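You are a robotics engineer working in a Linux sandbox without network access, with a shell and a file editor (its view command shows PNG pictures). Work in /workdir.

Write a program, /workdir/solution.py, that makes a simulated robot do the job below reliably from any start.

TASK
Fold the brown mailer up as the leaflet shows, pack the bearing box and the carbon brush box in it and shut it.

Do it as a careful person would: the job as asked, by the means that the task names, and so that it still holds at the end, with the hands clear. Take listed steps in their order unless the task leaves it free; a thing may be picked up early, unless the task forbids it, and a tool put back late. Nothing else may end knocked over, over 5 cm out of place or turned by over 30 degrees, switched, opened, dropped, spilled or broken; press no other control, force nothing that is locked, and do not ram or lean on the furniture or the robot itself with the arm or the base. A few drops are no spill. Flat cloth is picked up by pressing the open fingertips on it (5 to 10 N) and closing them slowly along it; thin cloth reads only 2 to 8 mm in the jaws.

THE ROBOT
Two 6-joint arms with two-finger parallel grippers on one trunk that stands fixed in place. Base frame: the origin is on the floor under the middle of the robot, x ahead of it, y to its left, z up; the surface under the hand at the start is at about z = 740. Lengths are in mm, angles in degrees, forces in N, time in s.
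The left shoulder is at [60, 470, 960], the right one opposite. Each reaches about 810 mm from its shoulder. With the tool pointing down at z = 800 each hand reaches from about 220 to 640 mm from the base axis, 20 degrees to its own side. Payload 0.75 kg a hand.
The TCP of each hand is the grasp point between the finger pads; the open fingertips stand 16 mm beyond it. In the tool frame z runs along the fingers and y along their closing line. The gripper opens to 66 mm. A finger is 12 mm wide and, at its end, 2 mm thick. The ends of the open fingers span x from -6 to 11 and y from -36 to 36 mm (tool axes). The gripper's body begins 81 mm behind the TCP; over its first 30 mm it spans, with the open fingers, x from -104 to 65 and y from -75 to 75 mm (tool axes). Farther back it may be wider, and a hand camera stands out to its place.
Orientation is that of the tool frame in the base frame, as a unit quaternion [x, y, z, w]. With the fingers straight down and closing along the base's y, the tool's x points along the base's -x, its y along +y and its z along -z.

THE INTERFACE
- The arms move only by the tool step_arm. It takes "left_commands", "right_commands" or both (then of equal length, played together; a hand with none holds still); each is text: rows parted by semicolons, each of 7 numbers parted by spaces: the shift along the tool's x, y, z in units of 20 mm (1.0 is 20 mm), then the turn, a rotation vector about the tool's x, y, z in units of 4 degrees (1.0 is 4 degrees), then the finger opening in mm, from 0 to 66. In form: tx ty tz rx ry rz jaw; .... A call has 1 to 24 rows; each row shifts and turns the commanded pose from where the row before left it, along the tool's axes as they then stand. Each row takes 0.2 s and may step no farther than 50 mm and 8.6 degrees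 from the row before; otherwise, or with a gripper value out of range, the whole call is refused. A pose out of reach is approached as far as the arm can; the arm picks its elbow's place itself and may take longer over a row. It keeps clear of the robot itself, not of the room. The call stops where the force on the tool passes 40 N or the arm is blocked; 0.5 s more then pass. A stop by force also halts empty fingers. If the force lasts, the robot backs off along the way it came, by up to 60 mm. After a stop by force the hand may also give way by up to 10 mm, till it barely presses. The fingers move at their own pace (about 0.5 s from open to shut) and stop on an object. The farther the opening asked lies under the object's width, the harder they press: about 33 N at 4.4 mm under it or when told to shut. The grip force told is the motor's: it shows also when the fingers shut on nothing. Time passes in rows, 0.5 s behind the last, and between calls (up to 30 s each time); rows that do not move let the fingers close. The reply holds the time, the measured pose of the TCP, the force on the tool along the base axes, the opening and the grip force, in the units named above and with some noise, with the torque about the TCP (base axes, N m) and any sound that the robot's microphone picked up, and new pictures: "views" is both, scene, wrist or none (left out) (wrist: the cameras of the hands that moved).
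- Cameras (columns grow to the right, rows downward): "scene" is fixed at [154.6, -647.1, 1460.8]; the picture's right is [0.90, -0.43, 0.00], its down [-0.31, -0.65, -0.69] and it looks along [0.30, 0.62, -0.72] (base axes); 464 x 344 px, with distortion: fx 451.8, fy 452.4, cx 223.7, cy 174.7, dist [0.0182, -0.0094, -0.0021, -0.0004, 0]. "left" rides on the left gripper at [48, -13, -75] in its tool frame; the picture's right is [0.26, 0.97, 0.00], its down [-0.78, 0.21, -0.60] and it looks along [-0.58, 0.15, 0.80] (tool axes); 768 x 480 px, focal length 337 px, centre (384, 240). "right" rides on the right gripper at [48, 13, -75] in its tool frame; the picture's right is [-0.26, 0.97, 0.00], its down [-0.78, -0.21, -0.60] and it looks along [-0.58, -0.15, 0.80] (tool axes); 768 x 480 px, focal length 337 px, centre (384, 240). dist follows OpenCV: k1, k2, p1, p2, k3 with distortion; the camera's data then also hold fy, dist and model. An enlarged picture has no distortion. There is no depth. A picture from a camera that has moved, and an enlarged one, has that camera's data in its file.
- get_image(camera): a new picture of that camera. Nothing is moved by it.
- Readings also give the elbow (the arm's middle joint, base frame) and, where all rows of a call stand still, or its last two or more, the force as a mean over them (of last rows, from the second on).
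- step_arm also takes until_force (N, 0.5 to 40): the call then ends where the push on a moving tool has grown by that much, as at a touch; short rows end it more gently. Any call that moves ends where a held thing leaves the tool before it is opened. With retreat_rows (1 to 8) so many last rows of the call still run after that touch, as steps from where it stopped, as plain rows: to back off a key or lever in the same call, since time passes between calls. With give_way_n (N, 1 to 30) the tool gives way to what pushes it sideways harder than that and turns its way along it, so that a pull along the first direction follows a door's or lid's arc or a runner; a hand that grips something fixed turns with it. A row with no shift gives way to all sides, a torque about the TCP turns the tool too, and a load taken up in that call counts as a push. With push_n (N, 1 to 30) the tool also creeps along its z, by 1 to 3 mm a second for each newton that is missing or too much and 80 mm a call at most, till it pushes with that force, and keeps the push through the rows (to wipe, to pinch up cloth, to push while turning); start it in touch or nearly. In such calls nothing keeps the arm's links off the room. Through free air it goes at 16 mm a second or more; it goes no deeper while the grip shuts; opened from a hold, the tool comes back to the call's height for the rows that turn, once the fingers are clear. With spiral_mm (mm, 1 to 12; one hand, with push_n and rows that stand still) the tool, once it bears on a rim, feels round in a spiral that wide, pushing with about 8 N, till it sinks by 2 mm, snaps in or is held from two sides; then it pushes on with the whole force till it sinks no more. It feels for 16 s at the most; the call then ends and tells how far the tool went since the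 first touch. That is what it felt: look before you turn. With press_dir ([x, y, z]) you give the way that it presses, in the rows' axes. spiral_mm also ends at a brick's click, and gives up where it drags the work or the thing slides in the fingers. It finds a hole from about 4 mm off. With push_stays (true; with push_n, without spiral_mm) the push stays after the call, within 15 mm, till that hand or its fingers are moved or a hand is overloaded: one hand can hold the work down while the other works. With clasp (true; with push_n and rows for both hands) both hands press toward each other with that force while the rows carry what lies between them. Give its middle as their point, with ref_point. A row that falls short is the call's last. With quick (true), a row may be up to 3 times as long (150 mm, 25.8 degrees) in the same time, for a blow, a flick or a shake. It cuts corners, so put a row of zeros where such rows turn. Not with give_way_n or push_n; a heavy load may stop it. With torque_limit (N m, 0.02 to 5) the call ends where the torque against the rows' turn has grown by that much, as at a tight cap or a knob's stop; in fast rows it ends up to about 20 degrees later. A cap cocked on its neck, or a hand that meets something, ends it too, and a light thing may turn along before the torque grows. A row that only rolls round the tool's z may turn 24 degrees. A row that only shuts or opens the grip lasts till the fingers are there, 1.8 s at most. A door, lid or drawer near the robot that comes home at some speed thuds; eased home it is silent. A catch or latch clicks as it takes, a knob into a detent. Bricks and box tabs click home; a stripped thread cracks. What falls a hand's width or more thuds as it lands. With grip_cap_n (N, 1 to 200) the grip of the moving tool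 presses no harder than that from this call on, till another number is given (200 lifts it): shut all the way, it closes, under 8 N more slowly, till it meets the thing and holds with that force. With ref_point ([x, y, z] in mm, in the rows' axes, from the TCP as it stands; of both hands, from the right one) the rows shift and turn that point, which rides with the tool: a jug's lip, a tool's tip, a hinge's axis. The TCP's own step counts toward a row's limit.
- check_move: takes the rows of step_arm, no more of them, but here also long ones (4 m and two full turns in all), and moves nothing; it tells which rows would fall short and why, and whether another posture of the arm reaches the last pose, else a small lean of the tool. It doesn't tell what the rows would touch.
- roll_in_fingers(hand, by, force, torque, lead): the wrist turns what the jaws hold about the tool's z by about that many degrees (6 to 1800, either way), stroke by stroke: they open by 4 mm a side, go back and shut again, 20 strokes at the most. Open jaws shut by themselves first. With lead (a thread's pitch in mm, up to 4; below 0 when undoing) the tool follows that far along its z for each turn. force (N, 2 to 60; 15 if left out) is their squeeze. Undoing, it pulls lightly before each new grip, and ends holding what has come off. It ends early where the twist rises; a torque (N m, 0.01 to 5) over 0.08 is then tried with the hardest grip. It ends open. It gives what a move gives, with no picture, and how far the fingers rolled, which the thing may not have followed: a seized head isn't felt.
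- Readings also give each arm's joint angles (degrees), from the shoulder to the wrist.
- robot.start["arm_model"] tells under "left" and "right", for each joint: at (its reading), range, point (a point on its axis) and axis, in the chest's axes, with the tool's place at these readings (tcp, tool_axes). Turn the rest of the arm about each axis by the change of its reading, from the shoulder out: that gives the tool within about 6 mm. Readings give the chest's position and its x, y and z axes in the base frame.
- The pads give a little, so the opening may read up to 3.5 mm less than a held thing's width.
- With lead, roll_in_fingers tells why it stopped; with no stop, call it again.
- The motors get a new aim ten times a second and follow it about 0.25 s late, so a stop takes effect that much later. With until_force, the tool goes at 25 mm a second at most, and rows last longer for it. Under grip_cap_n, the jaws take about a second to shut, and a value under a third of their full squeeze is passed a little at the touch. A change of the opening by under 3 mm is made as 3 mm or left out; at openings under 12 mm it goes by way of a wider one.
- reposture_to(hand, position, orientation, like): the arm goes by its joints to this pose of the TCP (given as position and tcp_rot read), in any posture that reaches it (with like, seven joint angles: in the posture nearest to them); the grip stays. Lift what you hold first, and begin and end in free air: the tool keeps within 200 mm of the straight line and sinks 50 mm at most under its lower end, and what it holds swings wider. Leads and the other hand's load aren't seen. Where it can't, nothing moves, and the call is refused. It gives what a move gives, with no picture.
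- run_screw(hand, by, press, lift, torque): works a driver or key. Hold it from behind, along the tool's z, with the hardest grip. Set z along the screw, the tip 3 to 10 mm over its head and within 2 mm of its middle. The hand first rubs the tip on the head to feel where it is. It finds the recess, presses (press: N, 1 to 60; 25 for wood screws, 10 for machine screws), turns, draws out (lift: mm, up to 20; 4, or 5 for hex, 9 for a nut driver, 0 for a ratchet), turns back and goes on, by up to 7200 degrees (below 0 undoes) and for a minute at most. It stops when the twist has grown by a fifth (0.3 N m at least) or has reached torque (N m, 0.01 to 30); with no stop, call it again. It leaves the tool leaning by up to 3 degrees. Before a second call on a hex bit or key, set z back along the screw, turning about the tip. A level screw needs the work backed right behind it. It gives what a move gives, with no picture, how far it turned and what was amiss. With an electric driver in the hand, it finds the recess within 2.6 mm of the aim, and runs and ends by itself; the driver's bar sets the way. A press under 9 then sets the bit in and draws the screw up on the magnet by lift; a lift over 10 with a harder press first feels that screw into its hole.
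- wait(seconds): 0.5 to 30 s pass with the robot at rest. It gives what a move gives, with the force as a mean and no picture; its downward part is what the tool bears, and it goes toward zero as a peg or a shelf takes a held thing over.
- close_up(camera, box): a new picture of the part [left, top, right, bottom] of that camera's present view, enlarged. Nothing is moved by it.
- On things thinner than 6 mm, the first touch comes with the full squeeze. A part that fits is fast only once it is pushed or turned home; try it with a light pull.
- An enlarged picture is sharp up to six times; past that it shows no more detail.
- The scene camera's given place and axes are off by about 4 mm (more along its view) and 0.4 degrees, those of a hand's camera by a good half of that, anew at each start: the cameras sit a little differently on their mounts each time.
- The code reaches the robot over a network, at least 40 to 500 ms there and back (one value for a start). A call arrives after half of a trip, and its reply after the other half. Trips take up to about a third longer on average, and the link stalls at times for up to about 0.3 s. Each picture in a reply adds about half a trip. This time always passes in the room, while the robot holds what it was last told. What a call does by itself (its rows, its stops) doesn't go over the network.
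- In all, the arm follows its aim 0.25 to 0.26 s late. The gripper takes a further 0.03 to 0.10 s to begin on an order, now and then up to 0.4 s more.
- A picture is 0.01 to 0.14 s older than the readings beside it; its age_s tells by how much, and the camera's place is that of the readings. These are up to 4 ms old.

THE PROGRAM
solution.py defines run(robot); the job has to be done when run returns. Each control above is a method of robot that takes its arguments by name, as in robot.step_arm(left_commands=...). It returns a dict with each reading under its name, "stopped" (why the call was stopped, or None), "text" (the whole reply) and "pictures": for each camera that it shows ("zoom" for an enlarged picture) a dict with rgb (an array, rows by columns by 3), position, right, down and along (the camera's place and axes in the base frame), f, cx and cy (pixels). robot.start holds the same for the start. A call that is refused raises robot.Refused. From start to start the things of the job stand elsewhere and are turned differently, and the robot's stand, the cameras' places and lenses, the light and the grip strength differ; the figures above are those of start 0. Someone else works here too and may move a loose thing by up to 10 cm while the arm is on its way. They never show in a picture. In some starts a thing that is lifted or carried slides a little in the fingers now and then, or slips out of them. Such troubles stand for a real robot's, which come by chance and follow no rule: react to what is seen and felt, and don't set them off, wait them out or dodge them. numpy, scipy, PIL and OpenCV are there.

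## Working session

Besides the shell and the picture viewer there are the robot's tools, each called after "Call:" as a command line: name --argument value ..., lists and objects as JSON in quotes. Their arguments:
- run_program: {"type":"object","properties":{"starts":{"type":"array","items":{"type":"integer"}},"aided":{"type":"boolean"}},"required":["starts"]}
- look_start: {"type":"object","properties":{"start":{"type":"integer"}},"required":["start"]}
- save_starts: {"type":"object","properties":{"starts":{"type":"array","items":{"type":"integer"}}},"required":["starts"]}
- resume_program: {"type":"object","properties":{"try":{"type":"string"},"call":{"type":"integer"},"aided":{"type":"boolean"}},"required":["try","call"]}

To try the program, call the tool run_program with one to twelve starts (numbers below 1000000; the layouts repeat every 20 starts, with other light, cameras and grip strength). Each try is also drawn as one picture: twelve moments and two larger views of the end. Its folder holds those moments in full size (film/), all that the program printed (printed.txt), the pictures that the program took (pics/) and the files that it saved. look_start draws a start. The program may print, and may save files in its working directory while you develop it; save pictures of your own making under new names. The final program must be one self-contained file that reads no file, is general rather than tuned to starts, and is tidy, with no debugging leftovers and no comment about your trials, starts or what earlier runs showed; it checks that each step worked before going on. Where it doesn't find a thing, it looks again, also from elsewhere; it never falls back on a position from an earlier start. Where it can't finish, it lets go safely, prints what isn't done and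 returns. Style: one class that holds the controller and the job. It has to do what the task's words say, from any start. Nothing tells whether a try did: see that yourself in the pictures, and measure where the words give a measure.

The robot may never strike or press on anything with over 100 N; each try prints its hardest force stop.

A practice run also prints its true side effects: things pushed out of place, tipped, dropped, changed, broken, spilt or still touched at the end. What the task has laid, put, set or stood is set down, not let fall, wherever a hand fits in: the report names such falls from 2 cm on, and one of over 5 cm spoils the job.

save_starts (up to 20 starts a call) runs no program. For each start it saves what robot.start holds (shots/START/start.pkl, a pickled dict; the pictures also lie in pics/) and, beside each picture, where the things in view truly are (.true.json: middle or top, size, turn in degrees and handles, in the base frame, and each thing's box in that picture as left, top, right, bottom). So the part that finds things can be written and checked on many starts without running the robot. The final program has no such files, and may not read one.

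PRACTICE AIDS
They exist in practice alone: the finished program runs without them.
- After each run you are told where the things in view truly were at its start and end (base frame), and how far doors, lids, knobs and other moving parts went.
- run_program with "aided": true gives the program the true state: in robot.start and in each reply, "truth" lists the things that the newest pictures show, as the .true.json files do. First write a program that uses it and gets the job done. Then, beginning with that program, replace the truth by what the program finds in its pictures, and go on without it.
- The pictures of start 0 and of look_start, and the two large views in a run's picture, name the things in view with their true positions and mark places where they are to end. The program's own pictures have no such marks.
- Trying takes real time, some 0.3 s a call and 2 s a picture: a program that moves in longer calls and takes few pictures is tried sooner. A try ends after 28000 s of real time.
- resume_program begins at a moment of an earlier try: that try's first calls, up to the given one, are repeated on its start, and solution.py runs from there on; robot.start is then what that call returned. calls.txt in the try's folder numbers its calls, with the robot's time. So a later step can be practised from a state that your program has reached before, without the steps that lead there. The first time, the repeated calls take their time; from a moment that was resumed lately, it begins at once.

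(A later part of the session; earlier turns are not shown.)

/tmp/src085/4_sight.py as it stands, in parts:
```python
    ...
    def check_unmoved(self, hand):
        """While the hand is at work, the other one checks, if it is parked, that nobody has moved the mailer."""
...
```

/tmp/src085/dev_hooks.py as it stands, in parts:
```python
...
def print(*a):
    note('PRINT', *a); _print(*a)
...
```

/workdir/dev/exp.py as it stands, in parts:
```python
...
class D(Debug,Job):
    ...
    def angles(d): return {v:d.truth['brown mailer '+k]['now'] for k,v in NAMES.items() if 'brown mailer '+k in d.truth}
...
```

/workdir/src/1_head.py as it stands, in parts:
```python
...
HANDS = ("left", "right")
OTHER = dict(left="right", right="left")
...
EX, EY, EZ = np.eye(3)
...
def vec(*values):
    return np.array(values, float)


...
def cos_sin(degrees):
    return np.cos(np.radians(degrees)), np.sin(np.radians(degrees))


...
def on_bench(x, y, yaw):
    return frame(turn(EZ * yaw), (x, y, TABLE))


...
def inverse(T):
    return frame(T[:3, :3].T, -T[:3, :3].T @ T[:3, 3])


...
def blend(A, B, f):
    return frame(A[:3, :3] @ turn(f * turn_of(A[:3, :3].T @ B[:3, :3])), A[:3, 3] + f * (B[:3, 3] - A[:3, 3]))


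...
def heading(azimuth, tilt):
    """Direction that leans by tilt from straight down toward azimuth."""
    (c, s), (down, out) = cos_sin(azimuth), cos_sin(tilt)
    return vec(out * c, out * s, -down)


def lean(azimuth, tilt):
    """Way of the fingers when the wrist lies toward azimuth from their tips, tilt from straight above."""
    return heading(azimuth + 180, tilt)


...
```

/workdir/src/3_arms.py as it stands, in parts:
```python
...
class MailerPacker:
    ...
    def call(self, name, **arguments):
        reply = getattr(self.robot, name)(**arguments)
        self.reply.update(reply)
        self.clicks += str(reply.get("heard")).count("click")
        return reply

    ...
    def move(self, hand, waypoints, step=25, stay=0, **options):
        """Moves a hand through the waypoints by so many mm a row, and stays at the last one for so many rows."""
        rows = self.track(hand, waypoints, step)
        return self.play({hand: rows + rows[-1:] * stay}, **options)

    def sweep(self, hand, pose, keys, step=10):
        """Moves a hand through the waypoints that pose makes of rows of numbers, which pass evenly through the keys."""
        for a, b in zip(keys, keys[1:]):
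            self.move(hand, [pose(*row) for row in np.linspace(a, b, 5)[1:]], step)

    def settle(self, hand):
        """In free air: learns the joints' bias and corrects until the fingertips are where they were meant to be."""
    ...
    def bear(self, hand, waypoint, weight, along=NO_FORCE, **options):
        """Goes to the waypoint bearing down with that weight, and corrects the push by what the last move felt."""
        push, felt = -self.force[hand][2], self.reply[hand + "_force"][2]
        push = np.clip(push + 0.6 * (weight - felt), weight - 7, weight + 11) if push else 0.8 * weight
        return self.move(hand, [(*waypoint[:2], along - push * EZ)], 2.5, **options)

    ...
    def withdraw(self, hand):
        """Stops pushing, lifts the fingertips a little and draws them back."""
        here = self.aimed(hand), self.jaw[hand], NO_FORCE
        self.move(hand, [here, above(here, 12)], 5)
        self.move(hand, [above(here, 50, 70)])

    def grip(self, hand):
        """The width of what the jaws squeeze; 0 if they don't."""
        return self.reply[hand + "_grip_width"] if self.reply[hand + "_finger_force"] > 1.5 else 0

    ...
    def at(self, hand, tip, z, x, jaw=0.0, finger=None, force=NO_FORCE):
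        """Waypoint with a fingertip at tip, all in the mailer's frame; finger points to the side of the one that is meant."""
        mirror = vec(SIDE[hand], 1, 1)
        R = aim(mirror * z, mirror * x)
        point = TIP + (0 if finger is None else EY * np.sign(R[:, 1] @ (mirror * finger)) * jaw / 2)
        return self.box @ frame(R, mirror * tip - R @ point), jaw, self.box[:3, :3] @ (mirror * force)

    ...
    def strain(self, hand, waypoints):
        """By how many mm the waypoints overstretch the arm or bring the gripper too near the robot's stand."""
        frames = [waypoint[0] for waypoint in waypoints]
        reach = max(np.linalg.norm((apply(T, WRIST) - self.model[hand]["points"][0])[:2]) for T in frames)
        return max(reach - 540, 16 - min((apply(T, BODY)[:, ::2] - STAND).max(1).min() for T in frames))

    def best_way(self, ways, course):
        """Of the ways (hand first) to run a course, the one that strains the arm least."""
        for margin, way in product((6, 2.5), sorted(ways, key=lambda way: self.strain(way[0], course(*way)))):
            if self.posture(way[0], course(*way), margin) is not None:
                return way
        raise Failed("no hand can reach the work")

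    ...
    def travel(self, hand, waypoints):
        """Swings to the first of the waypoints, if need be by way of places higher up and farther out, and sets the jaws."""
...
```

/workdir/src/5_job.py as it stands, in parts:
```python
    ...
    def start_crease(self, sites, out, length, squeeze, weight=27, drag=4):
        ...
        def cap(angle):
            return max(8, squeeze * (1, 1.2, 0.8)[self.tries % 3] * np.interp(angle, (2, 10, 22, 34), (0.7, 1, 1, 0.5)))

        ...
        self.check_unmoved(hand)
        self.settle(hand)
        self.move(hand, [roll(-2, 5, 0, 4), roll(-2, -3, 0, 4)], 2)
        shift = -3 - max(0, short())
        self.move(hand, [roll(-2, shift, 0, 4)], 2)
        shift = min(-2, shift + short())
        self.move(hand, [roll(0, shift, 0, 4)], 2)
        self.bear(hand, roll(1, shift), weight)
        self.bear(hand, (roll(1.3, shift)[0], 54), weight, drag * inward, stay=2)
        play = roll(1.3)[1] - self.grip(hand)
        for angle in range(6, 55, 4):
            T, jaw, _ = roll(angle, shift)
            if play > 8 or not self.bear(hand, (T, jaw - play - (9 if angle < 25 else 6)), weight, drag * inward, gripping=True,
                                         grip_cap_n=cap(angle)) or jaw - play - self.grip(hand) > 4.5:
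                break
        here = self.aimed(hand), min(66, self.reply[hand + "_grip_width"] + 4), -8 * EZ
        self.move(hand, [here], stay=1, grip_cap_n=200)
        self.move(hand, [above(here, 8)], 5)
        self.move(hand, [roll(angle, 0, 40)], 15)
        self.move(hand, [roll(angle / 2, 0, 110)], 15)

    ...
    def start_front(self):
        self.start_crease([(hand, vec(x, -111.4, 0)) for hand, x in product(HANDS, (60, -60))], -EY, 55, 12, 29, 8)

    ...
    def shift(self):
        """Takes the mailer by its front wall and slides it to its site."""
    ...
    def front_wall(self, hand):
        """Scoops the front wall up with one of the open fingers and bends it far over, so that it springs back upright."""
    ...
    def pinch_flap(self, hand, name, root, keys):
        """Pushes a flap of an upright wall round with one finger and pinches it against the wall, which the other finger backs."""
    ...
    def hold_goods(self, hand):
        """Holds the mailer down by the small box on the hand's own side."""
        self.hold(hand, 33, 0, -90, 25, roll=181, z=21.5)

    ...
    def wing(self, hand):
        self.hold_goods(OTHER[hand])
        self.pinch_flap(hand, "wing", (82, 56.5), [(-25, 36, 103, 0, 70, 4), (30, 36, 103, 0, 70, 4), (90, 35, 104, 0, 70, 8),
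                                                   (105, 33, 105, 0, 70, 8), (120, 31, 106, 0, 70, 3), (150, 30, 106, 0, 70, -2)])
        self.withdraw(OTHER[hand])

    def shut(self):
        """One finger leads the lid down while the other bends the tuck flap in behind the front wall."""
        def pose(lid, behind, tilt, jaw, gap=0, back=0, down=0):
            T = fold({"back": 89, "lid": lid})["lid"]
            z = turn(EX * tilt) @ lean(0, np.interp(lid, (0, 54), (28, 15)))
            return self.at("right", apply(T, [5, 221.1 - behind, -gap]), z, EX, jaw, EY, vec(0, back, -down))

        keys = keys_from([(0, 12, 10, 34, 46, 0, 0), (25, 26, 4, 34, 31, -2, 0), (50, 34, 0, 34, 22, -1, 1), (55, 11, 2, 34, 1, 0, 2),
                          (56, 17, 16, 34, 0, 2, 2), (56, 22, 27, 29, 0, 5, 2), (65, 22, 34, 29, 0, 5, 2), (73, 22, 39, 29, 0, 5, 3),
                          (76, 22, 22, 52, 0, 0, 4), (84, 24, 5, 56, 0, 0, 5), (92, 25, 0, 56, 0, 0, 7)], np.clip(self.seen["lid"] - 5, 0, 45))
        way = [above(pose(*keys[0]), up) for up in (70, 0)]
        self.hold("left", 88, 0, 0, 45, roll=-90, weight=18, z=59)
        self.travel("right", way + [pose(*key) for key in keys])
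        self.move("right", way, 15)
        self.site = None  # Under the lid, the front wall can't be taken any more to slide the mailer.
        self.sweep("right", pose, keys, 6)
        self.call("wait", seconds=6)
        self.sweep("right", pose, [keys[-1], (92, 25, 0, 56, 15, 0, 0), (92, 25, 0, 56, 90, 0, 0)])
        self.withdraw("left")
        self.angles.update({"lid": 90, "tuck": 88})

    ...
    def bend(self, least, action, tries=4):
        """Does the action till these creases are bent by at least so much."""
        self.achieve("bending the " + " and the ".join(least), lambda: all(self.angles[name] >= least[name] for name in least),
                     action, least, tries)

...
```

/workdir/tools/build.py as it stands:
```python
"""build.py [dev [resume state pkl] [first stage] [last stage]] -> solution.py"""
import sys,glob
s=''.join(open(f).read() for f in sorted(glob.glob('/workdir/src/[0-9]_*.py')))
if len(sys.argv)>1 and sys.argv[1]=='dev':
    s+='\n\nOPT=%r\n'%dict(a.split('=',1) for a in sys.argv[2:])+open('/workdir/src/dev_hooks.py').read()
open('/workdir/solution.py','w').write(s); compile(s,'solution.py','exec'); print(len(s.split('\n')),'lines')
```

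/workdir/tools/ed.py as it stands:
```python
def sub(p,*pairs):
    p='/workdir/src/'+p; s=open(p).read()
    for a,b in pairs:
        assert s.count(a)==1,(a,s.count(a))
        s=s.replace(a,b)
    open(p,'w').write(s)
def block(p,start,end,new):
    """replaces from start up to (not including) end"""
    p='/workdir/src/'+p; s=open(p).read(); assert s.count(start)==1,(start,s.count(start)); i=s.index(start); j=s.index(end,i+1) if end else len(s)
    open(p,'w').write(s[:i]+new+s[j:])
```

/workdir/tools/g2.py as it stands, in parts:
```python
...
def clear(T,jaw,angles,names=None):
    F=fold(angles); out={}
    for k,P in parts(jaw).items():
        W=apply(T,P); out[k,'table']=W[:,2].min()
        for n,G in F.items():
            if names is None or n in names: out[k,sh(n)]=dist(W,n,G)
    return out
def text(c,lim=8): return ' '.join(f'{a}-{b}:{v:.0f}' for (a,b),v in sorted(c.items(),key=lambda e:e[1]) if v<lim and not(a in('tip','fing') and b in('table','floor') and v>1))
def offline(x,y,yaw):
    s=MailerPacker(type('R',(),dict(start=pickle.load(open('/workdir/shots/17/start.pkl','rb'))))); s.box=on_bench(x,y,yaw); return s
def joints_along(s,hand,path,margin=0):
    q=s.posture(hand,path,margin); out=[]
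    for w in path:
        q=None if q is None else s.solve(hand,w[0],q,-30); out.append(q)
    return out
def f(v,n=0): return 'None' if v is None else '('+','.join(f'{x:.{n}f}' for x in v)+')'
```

```bash
cd /workdir; sed -n 60,175p src/2_see.py
```

```text
            if colour == "blue":
                hue = np.clip((blue - red - np.maximum(ground(blue - red), -0.35) - 0.12) / 0.55, 0, 1)
            else:
                yellow = np.maximum(green - blue - 2.5 * np.maximum(red - green, 0), 0)
                hue = np.clip((red - green - ground(red - green) - yellow - 0.05) / 0.28, 0, 1)
            paint = np.clip(hue + np.clip((blue - ground(blue) - 0.12) / 0.35, 0, 1), 0, 1)
        dark = (light < 0.2) | (light < 0.42) & (np.abs(red - blue) < 0.4)
        dark = cv2.morphologyEx(dark.astype(np.uint8), cv2.MORPH_OPEN, np.ones((5, 5)))
        view[colour] = dict(hue=hue, paint=paint, hidden=cv2.dilate(dark, np.ones((7, 7))).astype(np.float32),
                            votes=cv2.resize(np.where(dark, 0, 2 * paint - 1), None, fx=0.25, fy=0.25, interpolation=cv2.INTER_AREA))
    return view[colour]


def shadow(view, shape, frames, scale):
    """Mask of where the thing shows in the picture, at that scale."""
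    mask = np.zeros(np.round(np.array(view["rgb"].shape[:2]) * scale).astype(int), np.uint8)
    slabs = shape["corners"][:, 0].astype(int)
    middle, half = placed(frames, shape["corners"]), frames[slabs, :3, 2] * shape["thickness"] / 2
    corners = np.round(((project(view, np.r_[middle + half, middle - half]) + 0.5) * scale - 0.5) * 8).astype(np.int32)
    for face in np.split(corners, np.flatnonzero(np.diff(np.r_[slabs, slabs + len(frames)])) + 1):
        cv2.fillPoly(mask, [face], 1, shift=3)
    return mask


def contour(view, shape, frames):
    """The points of the thing's edges that stand out against the background: slab, place, pixel and outward normal."""
    slabs = shape["edges"][:, 0].astype(int)
    middle, turns = placed(frames, shape["edges"]), frames[slabs, :3, :3]
    along = project(view, middle + np.einsum("nij,nj->ni", turns, shape["edges"][:, 4:])) - project(view, middle)
    across = along[:, ::-1] * (1, -1) / (np.linalg.norm(along, axis=1, keepdims=True) + 1e-9)
    half = turns[:, :, 2] * shape["thickness"] / 2
    half *= np.sign(((project(view, middle + half) - project(view, middle)) * across).sum(1))[:, None]
    slabs, points, normals = np.r_[slabs, slabs], np.r_[middle + half, middle - half], np.r_[across, -across]
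    uv, mask, hidden = project(view, points), shadow(view, shape, frames, 2), tint(view, shape["colour"])["hidden"]
    blocked = sum(sample(mask, 2 * (uv + d * normals) + 0.5, 1) + sample(hidden, uv + (d - 2) * normals, 1) for d in (1, 4))
    return [values[blocked == 0] for values in (slabs, points, uv, normals)]


def edge_gaps(paint, uv, normals, reach):
    """How far along each normal the colour ends, and whether it clearly does."""
    steps = np.arange(-reach - 1, reach + 1.01, 0.5)
    profile = sample(paint, uv[:, None] + steps[:, None] * normals[:, None])
    fall, steps = profile[:, :-4] - profile[:, 4:], steps[2:-2]
    best = (fall * (1 - 0.4 * np.abs(steps) / reach)).argmax(1)
    peak = np.maximum(fall - 0.5 * fall[np.arange(len(uv)), best, None], 0) * (np.abs(steps - steps[best, None]) < 2.1)
    return peak @ steps / (peak.sum(1) + 1e-9), peak.max(1, initial=0) > 0.08


def locate(shape, views, pose, spread, angles=None, pivot=None, search=True):
    """Fits a thing to pictures, first by its area and then by its edges.

    spread tells how far off the guess may be: shift and turn about the pivot, then each crease. Gives the pose, the
    angles, the share of the edges that were found in their place, and the information on the pose."""
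    names = list(shape["panels"])
    pivot = pose if pivot is None else pivot
    guess = np.r_[np.zeros(6), [(angles or {}).get(name, 0.0) for name in names]]
    spread = np.r_[spread, np.zeros(len(guess) - len(spread))] + 1e-3
    x = guess.copy()

    def frames_of(x):
        return pivot @ nudge(x) @ inverse(pivot) @ pose @ np.array(list(fold(dict(zip(names, x[6:])), shape).values()))

    def score(x):
        frames = frames_of(x)
        votes = sum((tint(view, shape["colour"])["votes"] * shadow(view, shape, frames, 0.25)).sum() for view in views)
        return votes - np.abs((x - guess) / spread) @ np.where(np.arange(len(x)) < 6, 1.5, 6)

    best = score(x)
    for part, count in ((0.5, 5), (0.5, 5), (0.25, 2), (0.12, 1), (0.12, 1), (0.06, 1)) if search else ():
        for step in np.diag(part * spread)[spread > 2.5]:
            best, x = max([(best, x)] + [(score(x + k * step), x + k * step) for k in range(-count, count + 1) if k],
                          key=lambda found: found[0])

    hinges = np.array([(k, *point, *axis) for k, (_, point, axis, _) in enumerate(shape["panels"].values())])
    for reach in (12, 9, 6, 4, 3, 2.5) if search else (5, 4, 3, 2.5):
        frames, base = frames_of(x), pivot @ nudge(x)
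        hinge_points, hinge_axes = placed(frames, hinges), np.einsum("nij,nj->ni", frames[:, :3, :3], hinges[:, 4:])
        rows, gaps, found = [], [], []
        for view in views:
            slabs, points, uv, normals = contour(view, shape, frames)
            slope = np.stack([((project(view, points + e) - uv) * normals).sum(1) for e in np.eye(3)], 1)
            swing = (np.cross(points[:, None] - hinge_points, slope[:, None]) * hinge_axes).sum(2) * shape["carries"][slabs]
            rows.append(np.c_[slope @ pivot[:3, :3], np.radians(np.c_[np.cross(points - base[:3, 3], slope) @ pivot[:3, :3], swing])])
            gap, clear = edge_gaps(view[shape["colour"]]["paint"], uv, normals, reach)
            gaps.append(gap)
            found.append(clear)
        J, gaps, found = np.concatenate(rows), np.concatenate(gaps), np.concatenate(found)
        misses = gaps
        for _ in range(4):
            weights = found / (1 + (4 * misses / reach) ** 2)
            information = J.T @ (J * weights[:, None]) + np.diag(spread ** -2.0)
            step = np.linalg.solve(information, J.T @ (weights * gaps) + (guess - x) / spread ** 2)
            misses = gaps - J @ step
        x = x + step
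    share = (found & (np.abs(misses) < 1.5)).sum() / max(len(found), 0.05 * len(shape["edges"]), 20)
    return frames_of(x)[0], dict(zip(names, x[6:])), share, information[:6, :6]


def spot(shape, view, height, guess=None):
    """Finds a small box that lies at that height over the bench by its coloured rim, near the guess if there is one."""
    width, length, top = shape["size"]
    grid = bench_grid(2, height + top)
    hue = sample(tint(view, shape["colour"])["hue"], project(view, grid))
    allowed = guess is None or np.linalg.norm((grid - guess[:3, 3])[..., :2], axis=2) < 24
    patch = np.stack(np.mgrid[-70:71:2, -70:71:2], -1)
    found = []
    for yaw in range(0, 90 if width == length else 180, 10):
        out = (np.abs(patch @ turn(EZ * yaw)[:2, :2]) - (width / 2, length / 2)).max(2)
        zones = (np.abs(out + 1.5) < 1.6, 1), (np.abs(out - 13) < 4, -1), (out < -12, -0.4)
        match = allowed * cv2.filter2D(hue, -1, sum(sign * zone / zone.sum() for zone, sign in zones))
        found.append((match.max(), *grid.reshape(-1, 3)[match.argmax(), :2], yaw))
    match, *place = max(found)
    pose, _, share, _ = locate(shape, [view], frame(p=EZ * height) @ on_bench(*place), [4, 4, 0, 0, 0, 6], search=False)
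    return pose if (match > 0.3 and match + share > 1.1 if guess is None else match > 0.12 and share > 0.42) else None
```

```bash
cd /workdir; cat tools/ed.py; python3 - <<'EOF'
exec(open('/workdir/tools/ed.py').read())
sub('5_job.py',
('''        self.bear(hand, (roll(1.3, shift)[0], 54), weight, drag * inward, stay=2)
        play = roll(1.3)[1] - self.grip(hand)
''','''        self.bear(hand, (roll(1.3, shift)[0], 55.5), weight, drag * inward, stay=2)
        play, pinch = roll(1.3)[1] - self.grip(hand), min(55.5, self.grip(hand) - 9)
'''),
('''            if play > 8 or not self.bear(hand, (T, jaw - play - (9 if angle < 25 else 6)), weight, drag * inward, gripping=True,
                                         grip_cap_n=cap(angle)) or jaw - play - self.grip(hand) > 4.5:
''','''            if (play > 8 or not self.bear(hand, (T, pinch), weight, drag * inward, gripping=True, grip_cap_n=cap(angle))
                    or jaw - play - self.grip(hand) > 4.5):
'''),
('-EY, 55, 12, 29, 8)','-EY, 55, 12, 26, 6)'),
('weight=18, z=59)','weight=13, z=59)'),
('''        self.sweep("right", pose, keys, 6)
        self.call("wait", seconds=6)
        self.sweep("right", pose, [keys[-1], (92, 25, 0, 56, 15, 0, 0), (92, 25, 0, 56, 90, 0, 0)])
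        self.withdraw("left")
''','''        self.sweep("right", pose, keys, 6)
        self.withdraw("left")
        self.call("wait", seconds=3)
        self.sweep("right", pose, [keys[-1], (92, 25, 0, 56, 15, 0, 0), (92, 25, 0, 56, 90, 0, 0)])
'''),
('all(self.angles[name] >= least[name] for name in least)','all(least[name] <= self.angles[name] < 120 for name in least)'))
EOF
python3 tools/build.py dev peek=wing,shut resume=086_start58/994
```

```text
def sub(p,*pairs):
    p='/workdir/src/'+p; s=open(p).read()
    for a,b in pairs:
        assert s.count(a)==1,(a,s.count(a))
        s=s.replace(a,b)
    open(p,'w').write(s)
def block(p,start,end,new):
    """replaces from start up to (not including) end"""
    p='/workdir/src/'+p; s=open(p).read(); assert s.count(start)==1,(start,s.count(start)); i=s.index(start); j=s.index(end,i+1) if end else len(s)
    open(p,'w').write(s[:i]+new+s[j:])
1531 lines
```

Call:
resume_program --try "086_start58" --call 994 --aided true

```text
start 58: the program ran to its end; ended at 1832 s after 258 calls; force stops 3, the hardest at 47 N; side effects: none; picture: runs/087_start58/film.png
truly, at the start (base frame, mm): brown mailer middle [348.0, 139.0, 741.0], turned -93.0 degrees; bearing box middle [470.0, 332.0, 749.0], turned 39.0 degrees; brown mailer inside top [352.0, 139.0, 743.0], turned -93.0 degrees; carbon brush box middle [353.0, -198.0, 748.0], turned 93.0 degrees; brown mailer right inner wall middle [340.0, -43.0, 741.0], turned to 0.0 degrees (shut 90.0, open 0.0); brown mailer right wall top middle [341.0, -12.0, 741.0], turned to 0.0 degrees (shut 90.0, open 0.0); brown mailer right outer wall middle [343.0, 18.0, 741.0], turned to -0.0 degrees (shut 90.0, open 0.0); brown mailer right back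 ear middle [426.0, 21.0, 741.0], turned to 0.0 degrees (shut 90.0, open 0.0); brown mailer right front ear middle [261.0, 28.0, 741.0], turned to -0.0 degrees (shut 90.0, open 0.0); brown mailer left outer wall middle [353.0, 260.0, 741.0], turned to -0.0 degrees (shut 90.0, open 0.0); brown mailer left wall top middle [355.0, 291.0, 741.0], turned to 0.0 degrees (shut 90.0, open 0.0); brown mailer left front ear middle [271.0, 258.0, 741.0], turned to -0.0 degrees (shut 90.0, open 0.0); brown mailer left inner wall middle [356.0, 321.0, 741.0], turned to 0.0 degrees (shut 90.0, open 0.0); brown mailer left back ear middle [436.0, 250.0, 741.0], turned to 0.0 degrees (shut 90.0, open 0.0); brown mailer front wall middle [265.0, 143.0, 741.0], turned to 0.0 degrees (shut 90.0, open 0.0); brown mailer right lid wing middle [511.0, 30.0, 741.0], turned to 0.0 degrees (shut 90.0, open 0.0)
truly, at the end (base frame, mm): brown mailer middle [402.0, -13.0, 741.0], turned -84.0 degrees; bearing box middle [420.0, -27.0, 752.0], turned -161.0 degrees; brown mailer inside top [406.0, -12.0, 743.0], turned -84.0 degrees; carbon brush box middle [412.0, -85.0, 764.0], turned 10.0 degrees; brown mailer left lid wing middle [404.0, 89.0, 832.0], turned to -12.4 degrees (shut 90.0, open 0.0); brown mailer right lid wing middle [424.0, -113.0, 832.0], turned to -12.3 degrees (shut 90.0, open 0.0); green plug middle [348.0, -368.0, 770.0], turned -90.0 degrees; black plug middle [310.0, -368.0, 770.0], turned -90.0 degrees; brown plug middle [386.0, -368.0, 770.0], turned -90.0 degrees; blue plug middle [424.0, -368.0, 770.0], turned -90.0 degrees; brown mailer left wall top middle [393.0, 77.0, 796.0], turned to 94.4 degrees (shut 90.0, open 0.0); brown mailer right wall top middle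 [411.0, -103.0, 796.0], turned to 94.9 degrees (shut 90.0, open 0.0); brown mailer tuck flap middle [361.0, -17.0, 882.0], turned to -40.9 degrees (shut 90.0, open 0.0); brown mailer right front ear middle [379.0, -106.0, 768.0], turned to 89.5 degrees (shut 90.0, open 0.0); brown mailer left outer wall middle [393.0, 80.0, 769.0], turned to 89.5 degrees (shut 90.0, open 0.0); brown mailer right outer wall middle [411.0, -106.0, 769.0], turned to 89.5 degrees (shut 90.0, open 0.0)
truly, parts that move: brown mailer right inner wall turns from 90 (shut) to 0 (open) degrees: 0 at the start, -0.1 to 106.2 on the way, 84.4 at the end; brown mailer right wall top turns from 90 (shut) to 0 (open) degrees: 0 at the start, -0.2 to 97.4 on the way, 94.9 at the end; brown mailer right outer wall turns from 90 (shut) to 0 (open) degrees: -0 at the start, -3.6 to 90.5 on the way, 89.5 at the end; brown mailer right back ear turns from 90 (shut) to 0 (open) degrees: 0 at the start, -32.4 to 150.4 on the way, 89.5 at the end; brown mailer right front ear turns from 90 (shut) to 0 (open) degrees: -0 at the start, -27.9 to 158.3 on the way, 89.5 at the end; brown mailer left outer wall turns from 90 (shut) to 0 (open) degrees: -0 at the start, -6.3 to 90.5 on the way, 89.5 at the end; brown mailer left wall top turns from 90 (shut) to 0 (open) degrees: 0 at the start, 0 to 97.8 on the way, 94.4 at the end; brown mailer left front ear turns from 90 (shut) to 0 (open) degrees: -0 at the start, -27.9 to 157.2 on the way, 89.5 at the end
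Trouble: the mailer has been moved
Trouble: the mailer has been moved
Trouble: the mailer has been moved
Trouble: the mailer has been moved
Trouble: the mailer has been moved
Trouble: the mailer has been moved
Trouble: the mailer has been moved
Trouble: the mailer has been moved
Trouble: the mailer has been moved
Trouble: the mailer has been moved
Trouble: the mailer has been moved
Stopped, as bending the left wing didn't work. Not done: shutting the lid.
```

```bash
cd /workdir; cat tools/g2.py; sed -n 165,189p src/1_head.py; sed -n 206,277p src/1_head.py; python3 tools/lg.py 086_start58 1060 1069 | cut -c1-130;  grep -A8 "wing left" runs/085_start49/dev.txt | head -5
```

```text
"""geometry checks on the src program"""
import sys,glob,pickle
exec(''.join(open(f).read() for f in sorted(glob.glob('/workdir/src/[0-9]_*.py'))))
np.set_printoptions(suppress=True,precision=1,linewidth=200)
def hexa(lo,hi,step):
    lo,hi=np.array(lo,float),np.array(hi,float); P=[]
    n=max(1,int(abs(hi[4]-lo[4])/step))
    for k in range(n+1):
        x0,x1,y0,y1,z=lo+(hi-lo)*k/n
        xs=np.linspace(x0,x1,int((x1-x0)/step)+2); ys=np.linspace(y0,y1,int((y1-y0)/step)+2)
        P+=[(x,y,z) for i,x in enumerate(xs) for j,y in enumerate(ys) if k in(0,n) or i in(0,len(xs)-1) or j in(0,len(ys)-1)]
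    return np.array(P)
SEC=[(-.5,10,0,1.7,16),(-4,12,.9,5.8,6),(-10,17,2.2,12,-10),(-18,23,4,21,-30),(-27,29,5,26,-50),(-27,29,5,30,-72)]
FT=hexa(SEC[0],SEC[2],3); FF=np.concatenate([hexa(a,b,5) for a,b in zip(SEC[2:],SEC[3:])])
def bx(x0,x1,y0,y1,z0,z1,step=7): return hexa((x0,x1,y0,y1,z0),(x0,x1,y0,y1,z1),step)
GB=dict(rail=bx(-30,30,-75,75,-72,-103),cam=bx(38,65,-28,28,-68,-98),d405=np.r_[bx(-118,-60,-21,21,-93,-140,10),bx(-60,-30,-15,15,-90,-125,10)],wrist=bx(-35,35,-38,38,-103,-215,12))
def parts(jaw):
    d=dict(GB); o=vec(0,jaw/2,0); d['tip']=np.r_[FT+o,(FT+o)*[1,-1,1]]; d['fing']=np.r_[FF+o,(FF+o)*[1,-1,1]]; return d
DF={}
for n,(_,_,_,c) in MAILER['panels'].items():
    I=np.ones((1400,1400),np.uint8); cv2.fillPoly(I,[np.round(c[:,:2]*2+700).astype(np.int32)],0); DF[n]=cv2.distanceTransform(I,cv2.DIST_L2,5)/2
def sh(n): return ''.join(w[0] for w in n.split()) if ' ' in n else n
def dist(W,n,G):
    q=apply(inverse(G),W); u=np.clip(np.round(q[:,:2]*2+700).astype(int),0,1399); return np.hypot(DF[n][u[:,1],u[:,0]],q[:,2]-1.5).min()-1.5
def clear(T,jaw,angles,names=None):
    F=fold(angles); out={}
    for k,P in parts(jaw).items():
        W=apply(T,P); out[k,'table']=W[:,2].min()
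        for n,G in F.items():
            if names is None or n in names: out[k,sh(n)]=dist(W,n,G)
    return out
def text(c,lim=8): return ' '.join(f'{a}-{b}:{v:.0f}' for (a,b),v in sorted(c.items(),key=lambda e:e[1]) if v<lim and not(a in('tip','fing') and b in('table','floor') and v>1))
def offline(x,y,yaw):
    s=MailerPacker(type('R',(),dict(start=pickle.load(open('/workdir/shots/17/start.pkl','rb'))))); s.box=on_bench(x,y,yaw); return s
def joints_along(s,hand,path,margin=0):
    q=s.posture(hand,path,margin); out=[]
    for w in path:
        q=None if q is None else s.solve(hand,w[0],q,-30); out.append(q)
    return out
def f(v,n=0): return 'None' if v is None else '('+','.join(f'{x:.{n}f}' for x in v)+')'
TIP = vec(5, 0, 16)
WRIST = vec(0, 0, -184)
# The gripper as blocks in the tool's frame (x, y and z from and to): fingers, rail, two cameras and wrist.
BLOCKS = np.array([(-8, 16, -40, 40, -10, 16), (-27, 29, -60, 60, -72, -10), (-30, 30, -75, 75, -103, -72),
                   (38, 65, -28, 28, -98, -68), (-118, -30, -21, 21, -140, -90), (-35, 35, -38, 38, -215, -103)], float)
SHELL = np.array([(x, y, z) for b in BLOCKS
                  for x in np.linspace(*b[:2], 3) for y in np.linspace(*b[2:4], 4) for z in np.linspace(*b[4:], 3)])
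BODY = SHELL[72:180]
MOUNT = {hand: frame(aim([-0.5777, -0.1548 * s, 0.8014], [-0.2588 * s, 0.9659, 0]), [47.6, 12.8 * s, -74.5])
         for hand, s in SIDE.items()}
# Spread of an arm's errors: joint zeros, foot, camera mount, length of upper arm and forearm.
ARM_SPREAD = np.r_[1.5, 1.0, 1.0, 3, 3, 3, 4, 4, 4, 0.5, 0.5, 0.5, 3, 3, 3, 0.25, 0.25, 0.25, 1.5, 1.5]
# How far each joint sags and how far its friction holds it back: unloaded, and for each N m of load.
SAG = np.array([[0, 0.135, 0, 0, 0, -0.1], [0, 0.136, 0.074, 0.54, 0.26, 3.7]])
FRICTION = np.array([[0.19, 0.546, 0.46, 0.2, 0.23, 0.23], [0, 0.066, 0, 0, 0.08, 0]])
# Stiffness of the joints, N m a degree.
STIFFNESS = np.radians([130.0, 265.0, 250.0, 60.0, 115.0, 30.0])
# The force reading, friction included, that a push is kept under.
MOST_READING = 36.0
# From where the right camera views the blank to calibrate its arm: the eye, the spot that it sees from the blank's
# middle, and the azimuth of the picture's top.
VANTAGES = [((450, -300, 290), (-30, -90), 135), ((230, -270, 170), (-30, 0), 165), ((340, -40, 170), (90, -30), -165),
            ((260, -50, 190), (90, -90), -60), ((270, -210, 170), (90, -90), -30), ((280, 70, 290), (90, -30), 30),
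            ((400, 10, 160), (-30, 0), 30), ((450, -260, 150), (-30, 0), -75)]

    "outer": ("floor", (93.2, 0), (1, 0), [(93.2, -57.7), (148.3, -57.7), (148.3, 57.7), (93.2, 57.7)]),
    "top": ("outer", (148.3, 0), (1, 0), [(148.3, -54), (155.1, -53.6), (155.1, 53.6), (148.3, 54)]),
    "inner": ("top", (155.1, 0), (1, 0), [(155.1, -53.6), (207.4, -50.7), (207.4, -41), (210.2, -40), (210.2, -20), (207.4, -19),
                                          (207.4, 19), (210.2, 20), (210.2, 40), (207.4, 41), (207.4, 50.7), (155.1, 53.6)]),
}


def blank_panels():
    """All panels by name, each after the one it hangs on: (parent, point of the crease, its axis, outline)."""
    panels = {}
    for name, (parent, point, way, outline) in HALF_BLANK.items():
        right = np.array([(x, y, 0.63 * BOARD) for x, y in outline])
        left = (right * (-1, 1, 1))[::-1]
        if not way[0]:
            panels[name] = parent, vec(*point, BOARD / 2), np.cross((*way, 0), EZ), np.r_[right, left]
            continue
        for hand, corners in zip(HANDS, (left, right)):
            panels[f"{hand} {name}"] = (parent if parent in panels else f"{hand} {parent}",
                                        vec(SIDE[hand] * point[0], 0, BOARD / 2), -SIDE[hand] * EY, corners)
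    return panels


def make_shape(panels, thickness, colour):
    """A thing of hinged slabs, with its corners, points along its edges and points all over it, each led by its slab's number."""
    names, corners, edges, spots = list(panels), [], [], []
    carries = np.eye(len(names))
    for k, (parent, _, _, outline) in enumerate(panels.values()):
        if parent:
            carries[k] += carries[names.index(parent)]
        middle = outline.mean(0)
        for a, b in zip(outline, np.roll(outline, -1, 0)):
            length = np.linalg.norm(b - a)
            n = max(1, int(length / 4))
            corners.append((k, *a))
            edges += [(k, *(a + (b - a) * (i + 0.5) / n), *unit(b - a)) for i in range(n)]
            spots += [(k, *(middle + (p - middle) * f)) for p in np.linspace(a, b, int(length / 22) + 2)[1:] for f in (0.5, 1)]
    return dict(panels=panels, thickness=thickness, colour=colour, carries=carries,
                corners=np.array(corners), edges=np.array(edges), spots=np.array(spots))


def small_box(width, length, height, colour):
    outline = np.array([(x * width, y * length, height) for x, y in ((1, -1), (1, 1), (-1, 1), (-1, -1))]) / 2
    return make_shape({"body": (None, np.zeros(3), np.zeros(3), outline)}, height, colour) | dict(size=vec(width, length, height))


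MAILER = make_shape(blank_panels(), BOARD, "brown")
# For each small box its shape, the hand on whose side it lies and its place on the mailer's floor.
GOODS = {"bearing box": (small_box(52, 52, 18, "blue"), "left", (-27, 3)),
         "carbon brush box": (small_box(42, 85, 17, "orange"), "right", (34, 4))}
# The way of the fingertips as they raise the lid from beneath, in the terms of MailerPacker.behind_lid.
UNDER_LID = [(5, 115, 119, 10, 50, 0, 0, 0), (20, 115, 116, 18, 62, 0, 0, 0), (35, 112, 100, 23, 75, 0, 0, 0),
             (55, 110, 74, 24, 82, -35, 0, 0), (75, 88, 57, 30, 82, -25, 1, 1)]


def fold(angles, shape=MAILER):
    """For each panel, the frame that takes it from the flat blank to where these angles of the creases put it."""
    frames = {}
    for name, (parent, point, axis, _) in shape["panels"].items():
        frames[name] = frames[parent] @ about(axis, point, angles.get(name, 0.0)) if parent else np.eye(4)
    return frames


def placed(frames, rows):
    """The points in rows, each moved by the frame whose number leads its row."""
    T = np.array(list(frames))[rows[:, 0].astype(int)]
    return np.einsum("nij,nj->ni", T[:, :3, :3], rows[:, 1:4]) + T[:, :3, 3]


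def surface(angles):
    return placed(fold(angles).values(), MAILER["spots"])


1060 1579 step l(-112,72,104) e(1.5,-1.1,0.7) F(-2,-3,2) p(0,0,0) j0/0.0 g23  
1061 1580 step l(-113,52,106) e(1.6,0.8,2.6) F(1,3,-3) p(0,0,0) j22/21.8 g0  
1062 1581 step l(-88,50,106) e(-3.6,6.7,2.3) F(-5,-1,2) p(0,0,0) j44/44.2 g0  
1063 1583 step l(-82,54,107) e(-6.2,9.2,1.5) F(-10,-1,4) p(0,0,0) j42/40.6 g0  
1064 1585 step l(-73,53,108) e(-4.4,8.3,2.1) F(-8,-1,3) p(0,0,0) j32/31.4 g0  
1065 1587 step l(-61,54,108) e(-4.4,6.1,1.8) F(-7,-2,3) p(0,0,0) j16/16.2 g0  
1066 1591 wait  
1067 1593 step l(-67,46,109) e(-9.9,21.6,3.2) F(-3,14,-3) p(0,0,0) j64/62.4 g0  
1068 1596 step l(-136,27,137) e(1.2,0.2,1.6) F(3,3,-3) p(0,0,0) j66/66.1 g0  
1069 1598 step r(33,-0,31) e(0.0,-0.3,-2.2) F(0,-2,-3) p(0,0,0) j0/0.0 g22  
[812] wing left lw try0
  look 846 t1295 (381,-17,-93) off(0.2,0.3,-0.3) lt96/89 lw24/25 rw103/90
[846] shift try1
PRINT Trouble: the mailer has been moved
  look 859 t1312 (384,-13,-91) off(-0.2,0.1,-0.5) lt96/89 rw102/90
```

```bash
cd /workdir; cat > /tmp/t1.py <<'EOF'
exec(open('/workdir/tools/g2.py').read())
s=offline(385,-5,-88); B=inverse(s.box)
A={'front':89,'back':90,'lid':3,'tuck':65}
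for h in HANDS: A.update({h+' '+k:90 for k in('outer','top','inner','front ear','back ear','wing')})
print('shift now')
for h in HANDS:
  for z in (110,90,70,50,35):
    T,jaw,_=s.at(h,vec(35,-56.5,z),lean(0,8),EX,50); print(h,z,text(clear(B@T,jaw,A),12))
print('shift new')
for y,z in ((-30,110),(-22,90),(-14,70),(-7,50),(0,35)):
    T,jaw,_=s.at(h,vec(25,-56.5+y,z),lean(0,4),EX,50); print(h,z,text(clear(B@T,jaw,A),14))
print('wing')
for h in HANDS:
  for yaw in (-84,-92):
    s.box=on_bench(385,-5,yaw); B=inverse(s.box)
    def pose(angle, reach, jaw):
        c, sn = cos_sin(angle)
        return s.at(h, vec(82 + reach * c, 58 - reach * sn, 112), lean(-angle, 70), heading(-angle, 90), jaw)
    keys = [(0, 70, 40), (0, 10, 40), (0, 10, 6), (30,10,6),(55, 10, 6), (20, 10, 6), (15,10,30), (15, 70, 30)]
    path=[pose(*k) for k in keys]; Q=joints_along(s,h,path,6); print(h,yaw,'strain',s.strain(h,path))
    if yaw==-84:
      for k,w,q in zip(keys,path,Q):
        A2=dict(A); A2[h+' wing']=max(0,k[0]-8); print('  ',k,f(q),text(clear(B@w[0],w[1],A2),14))
    else: print([f(q) for q in Q[::2]])
EOF
python3 /tmp/t1.py
```

```text
shift now
left 110 fing-tuck:7 rail-tuck:10
left 90 rail-tuck:-1 fing-tuck:6
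left 70 rail-tuck:-1 rail-lw:11
left 50 rail-tuck:4 rail-lw:7
left 35 rail-lw:5
right 110 fing-tuck:7 rail-tuck:10
right 90 rail-tuck:-1 fing-tuck:6
right 70 rail-tuck:-1 rail-rw:11
right 50 rail-tuck:4 rail-rw:7
right 35 rail-rw:5
shift new
right 110 
right 90 rail-tuck:7
right 70 rail-tuck:-0
right 50 rail-tuck:8
right 35 
wing
left -84 strain -89.72260992341535
   (0, 70, 40) (19,31,117,-80,-60,34) 
   (0, 10, 40) (27,34,110,-75,-55,37) tip-lw:14
   (0, 10, 6) (27,34,110,-75,-55,37) tip-lw:-1 fing-lw:-1 tip-lid:7
   (30, 10, 6) (41,28,125,-18,-44,9) tip-lw:-1 fing-lw:2 tip-lid:4
   (55, 10, 6) (56,29,122,37,-45,-18) tip-lw:-1 fing-lw:1 tip-lid:3
   (20, 10, 6) (35,29,122,-39,-46,19) tip-lw:-1 fing-lw:2 tip-lid:5
   (15, 10, 30) (33,30,119,-49,-47,24) tip-lw:10 tip-lid:11
   (15, 70, 30) (26,26,130,-53,-54,20) 
left -92 strain -99.79483722932429
['(17,37,105,-91,-65,42)', '(25,39,99,-87,-60,45)', '(51,29,121,20,-42,-10)', '(29,34,111,-65,-50,34)']
right -84 strain -84.66973669503795
   (0, 70, 40) (16,39,99,-97,-69,45) 
   (0, 10, 40) (23,41,95,-92,-64,48) tip-rw:14
   (0, 10, 6) (23,41,95,-92,-64,48) tip-rw:-1 fing-rw:-1 tip-lid:7
   (30, 10, 6) (33,31,117,-46,-45,24) tip-rw:-1 fing-rw:2 tip-lid:4
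   (55, 10, 6) (47,29,122,9,-41,-5) tip-rw:-1 fing-rw:1 tip-lid:3
   (20, 10, 6) (28,34,112,-65,-50,33) tip-rw:-1 fing-rw:2 tip-lid:5
   (15, 10, 30) (27,35,108,-73,-53,38) tip-rw:10 tip-lid:11
   (15, 70, 30) (19,32,116,-77,-58,34) 
right -92 strain -95.91420750335999
['(17,34,112,-87,-63,37)', '(25,36,106,-82,-58,40)', '(53,28,124,27,-44,-13)', '(29,31,117,-59,-49,29)']
```

```bash
cd /workdir; python3 - <<'EOF'
exec(open('/workdir/tools/ed.py').read())
block('5_job.py','    def shift(self):','    def front_wall(','''    def shift(self):
        """Takes the mailer by its front wall, coming in under the tuck flap, and slides it to its site."""
        def pose(hand, part, y=0, z=35, jaw=0):
            T, jaw, force = self.at(hand, vec(27, y - 56.5, z), lean(0, 5), EX, jaw)
            return blend(self.box, self.site, part) @ inverse(self.box) @ T, jaw, force

        def entry(hand):
            return [pose(hand, 0, y, z, 64) for y, z in ((-35, 110), (-22, 70), (-18, 46), (0, 35))]

        def course(hand):
            return entry(hand) + [pose(hand, part) for part in np.linspace(0, 1, 6)]

        hand, = self.best_way([(hand,) for hand in HANDS], course)
        self.travel(hand, course(hand))
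        self.move(hand, entry(hand)[:2], 15)
        self.check_unmoved(hand)
        self.move(hand, entry(hand)[2:], 10)
        self.settle(hand)
        self.move(hand, [pose(hand, 0)], stay=5, grip_cap_n=16)
        self.move(hand, course(hand)[4:], 8)
        self.settle(hand)
        self.box = self.site
        self.move(hand, entry(hand)[-1:], stay=2, grip_cap_n=200)
        self.move(hand, entry(hand)[::-1], 12)

''')
block('5_job.py','    def wing(self, hand):','    def shut(self):','''    def wing(self, hand):
        """Starts the crease of a wing by turning it between the fingers, as the lid would yield to a push; then pinches it round."""
        def pose(angle, reach, jaw):
            c, s = cos_sin(angle)
            return self.at(hand, vec(82 + reach * c, 58 - reach * s, 112), lean(-angle, 70), heading(-angle, 90), jaw)

        start = self.seen[hand + " wing"]
        keys = [(start, 72, 40), (start, 13, 40), (start, 13, 6), (58, 13, 6), (22, 13, 6), (18, 13, 34), (18, 72, 34)]
        self.hold_goods(OTHER[hand])
        if start < 15:
            self.travel(hand, [pose(*key) for key in keys])
            self.sweep(hand, pose, keys)
        self.pinch_flap(hand, "wing", (82, 56.5), [(min(start, 0) - 25, 36, 103, 0, 70, 4), (30, 36, 103, 0, 70, 4), (90, 35, 104, 0, 70, 8),
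                                                   (105, 33, 105, 0, 70, 8), (120, 31, 106, 0, 70, 3), (150, 30, 106, 0, 70, -2)])
        self.withdraw(OTHER[hand])

''')
EOF
cat tools/dry2.py | head -60
```

```text
"""dry2.py layouts... : runs src with a fake robot that does as told and renders plain pictures"""
import sys,glob,pickle,time,json,os
sys.path[:0]=['/workdir/tools']
exec(''.join(open(f).read() for f in sorted(glob.glob('/workdir/src/[0-9]_*.py'))))
from scipy.spatial import cKDTree
np.set_printoptions(suppress=True,precision=1,linewidth=200)
def truth(s):
    T={}
    for f in glob.glob(f'/workdir/shots/{s}/pics/*.true.json'):
        j=json.load(open(f))
        for t in (j if isinstance(j,list) else j.get('things',j)): T[t['name']]=t
    return T
DENSE=np.array([(x,y,z) for b in BLOCKS[1:] for x in np.linspace(*b[:2],6) for y in np.linspace(*b[2:4],7) for z in np.linspace(*b[4:],5)]+[(5,0,16),(5,0,0)])
class Fake:
    class Refused(Exception): pass
    def __init__(s,n):
        s.start=pickle.load(open(f'/workdir/shots/{n}/start.pkl','rb')); T=truth(n); t=T['brown mailer']; s.rng=np.random.default_rng(n)
        s.box=on_bench(*t['centre'][:2],t['yaw']); s.angles={}; s.t=0; s.calls=0; s.pics=0
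        s.goods={k:on_bench(*T[k]['centre'][:2],T[k]['yaw']+90) for k in GOODS}
        s.err={h:ARM_SPREAD*s.rng.normal(size=20)*.7 for h in HANDS}; s.held=None; s.shorts=[340,430,240,240,440,330,285,365,440,330,240,380,440,285,245,335,350,440,450,340][n]
    def reply(s):
        c=s.c; r=dict(stopped=None,text=''); s.calls+=1
        for h in HANDS:
            T=c.chain(h,c.goal[h])[0]; j=c.jaw[h]
            w=j+7.5 if j>20 and j<66 else j
            if j==25: w=34
            if j==0 and s.held: w=GOODS[s.held][0]['size'][0]
            r.update({h+'_position':T[:3,3],h+'_tcp_rot':to_quaternion(T[:3,:3]),h+'_joint angles':np.insert(c.goal[h],2,0),h+'_force':-c.force[h],h+'_grip_width':w,h+'_finger_force':8})
        return r
    def step_arm(s,**a):
        for h in HANDS:
            if h+'_commands' in a:
                R=np.array([r.split() for r in a[h+'_commands'].split(';')],float); assert len(R)<=24 and np.linalg.norm(R[:,:3],axis=1).max()<2.5 and np.linalg.norm(R[:,3:6],axis=1).max()<2.15 and 0<=R[:,6].min() and R[:,6].max()<=66,R
        s.t+=.2*len(R)+.8; return s.reply()
    def reposture_to(s,**a): json.dumps(a); s.t+=3.5; return s.reply()
    def wait(s,seconds): s.t+=seconds+.3; return s.reply()
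    def get_image(s,camera):
        s.pics+=1; s.t+=.4; c=s.c; v=dict(f=337,cx=384,cy=240,eye=c.eye(camera,c.goal[camera],s.err[camera]),rgb=np.full((480,768,3),140,np.float32))
        def put(shape,F,col):
            m=cv2.resize(shadow(v,shape,F,2).astype(np.float32),(768,480),interpolation=cv2.INTER_AREA)[...,None]; v['rgb']=v['rgb']*(1-m)+m*np.float32(col)
        put(small_box(270,300,10,''),on_bench(430,s.shorts+150,0)[None],(70,90,130)); put(small_box(500,300,.1,''),on_bench(450,s.shorts-730-150,0)[None],(90,125,100))
        put(MAILER,s.box@np.array(list(fold(s.angles).values())),(170,140,105))
        for k,T in s.goods.items():
            w,l,h=GOODS[k][0]['size']; put(GOODS[k][0],T[None],(50,80,170) if k[0]=='b' else (220,120,50)); put(small_box(w-14,l-14,.1,''),(T@frame(p=h*EZ))[None],(200,200,200))
        return dict(stopped=None,text='',pictures={camera:dict(f=337,cx=384,cy=240,rgb=v['rgb'].astype(np.uint8))})
POSES=[]
class Dry(MailerPacker):
    worst={}; quiet=False; spent=0
    def arm(s,h):
        T,_,J=s.chain(h,s.goal[h],s.errors[h]); f=unit(J[4]-J[2]); a=unit(np.cross(f,EZ)); b=np.cross(f,a)
        return np.r_[apply(T,DENSE),[J[4]-f*t+38*(a*np.cos(k)+b*np.sin(k)) for t in range(0,240,30) for k in np.arange(0,6.28,.78)]]
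    def order(s,h,q,f):
        t=time.process_time(); w=s.worst
        w['q5']=min(w.get('q5',99),abs(q[4])); w['strain']=max(w.get('strain',-99),s.strain(h,[(s.chain(h,q,s.errors[h])[0],)])); s.spent+=time.process_time()-t
        return super().order(h,q,f)
    def call(s,name,**a):
        t=time.process_time(); w=s.worst
        if name!='get_image': w['apart']=min(w.get('apart',999),cKDTree(s.arm('left')).query(s.arm('right'))[0].min())
        if name=='step_arm':
            for h in HANDS:
```

```bash
cd /workdir; sed -i 's/        if start < 15:/        if abs(start) < 15:/' src/5_job.py; sed -n 60,120p tools/dry2.py | cut -c1-220; python3 tools/dry2.py 17 | tail -14 | cut -c1-200
```

```text
            for h in HANDS:
                if h+'_commands' in a and s.aimed(h)[2,3]<900: POSES.append((s.op,h,s.goal[h]))
        r=super().call(name,**a); s.spent+=time.process_time()-t; return r
    def swing(s,h,q):
        t=time.process_time(); ob=s.obstacles(h); m=np.min([s.room(h,v,ob) for v in np.linspace(s.goal[h],q,12)[1:-1]],0); s.worst['swing']=min(s.worst.get('swing',99),m[1:].min()); s.spent+=time.process_time()-t
        super().swing(h,q)
    def carry(s,name,target):
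        s.robot.held=name; super().carry(name,target); s.robot.held=None; s.robot.goods[name]=s.to_true(target); s.note+=f' {name[:4]}->{np.array(place_of(target)).round()}'
    def to_true(s,T): return on_bench(*place_of(s.W@T))@frame(p=EZ*(T[2,3]-TABLE))
    def calibrate(s):
        super().calibrate(); s.W=s.robot.box@inverse(s.box)
    def look(s,worked=()):
        ears={n:a for n,a in s.angles.items() if 'ear' in n}; super().look(worked); s.angles.update(ears); s.seen.update(ears)
    def choose_sites(s): super().choose_sites(); s.note=s.lead
    def lock_side(s,h): super().lock_side(h); s.clicks+=2
    def attempt(s,action,worked=()):
        s.op=getattr(action,'func',action).__name__; s.worst.clear(); s.note=''; t0=s.robot.t
        def act():
            action()
            if s.op.startswith('start_'): s.robot.angles.update({n:23 for n in worked})
            else: s.robot.angles.update({n:a for n,a in s.angles.items() if a!=s.seen[n]})
            if s.op in('drag','shift'): s.robot.box=s.to_true(s.box)
        super().attempt(act,worked)
        bad={n:round(a-s.robot.angles.get(n,0)) for n,a in s.angles.items() if abs(a-s.robot.angles.get(n,0))>4 and n[-3:] not in('top','ner')}
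        w={k:int(v) for k,v in s.worst.items()}
        if not s.quiet or w.get('q5',99)<10 or w.get('strain',0)>12 or w.get('apart',99)<(1 if s.op=='side_wall' else 14) or w.get('swing',99)<10 or bad or (s.note and s.op=='make_room'):
            print(f' {s.op} {list(worked)[:1]} {s.robot.t-t0:.0f}s',w,np.array(place_of(s.box)).round(),bad or '',s.note)
if __name__=='__main__':
    for n in sys.argv[1:]:
        r=Fake(int(n)); c=r.c=Dry(r); c.spent=0; c.quiet=len(sys.argv)>2; t=time.process_time(); print('layout',n,np.array(place_of(r.box)).round()); c.run()
        print(f' sim {r.t:.0f}s calls {r.calls} pics {r.pics} cpu {time.process_time()-t-c.spent:.0f}')
    pickle.dump(POSES,open('/tmp/poses.pkl','wb'))
 ears ['left front ear'] 81s {'swing': 22, 'q5': 29, 'strain': -13, 'apart': 35} [385.   0. -88.]  
 ears ['right front ear'] 81s {'swing': 21, 'q5': 26, 'strain': -23, 'apart': 35} [385.   0. -88.]  
 side_wall ['left outer'] 84s {'swing': 30, 'q5': 30, 'strain': -40, 'apart': 2} [385.   0. -88.]  
 lock_side [] 20s {'swing': 34, 'q5': 60, 'strain': -50, 'apart': 239} [385.   0. -88.]  
 side_wall ['right outer'] 84s {'swing': 32, 'q5': 33, 'strain': -38, 'apart': 2} [384.   0. -88.]  
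 lock_side [] 20s {'swing': 35, 'q5': 56, 'strain': -47, 'apart': 242} [384.   0. -88.]  
 <lambda> [] 36s {'swing': 37, 'q5': 41, 'strain': -14, 'apart': 180} [384.   0. -88.]   bear->[386.  27. -88.]
 <lambda> [] 36s {'swing': 49, 'q5': 50, 'strain': -21, 'apart': 189} [384.   0. -88.]   carb->[389. -34. -88.]
 tuck ['tuck'] 63s {'swing': 29, 'q5': 50, 'strain': -11, 'apart': 42} [384.   0. -88.]  
 wing ['right wing'] 77s {'swing': 21, 'q5': 42, 'strain': -11, 'apart': 12} [384.   0. -88.]  
 wing ['left wing'] 80s {'swing': 21, 'q5': 38, 'strain': -13, 'apart': 12} [384.   0. -88.]  
 shut ['lid'] 65s {'swing': 25, 'q5': 28, 'strain': 0, 'apart': 14} [384.   0. -88.] {'tuck': -4} 
The mailer is folded, packed and shut.
 sim 1348s calls 669 pics 106 cpu 19
```

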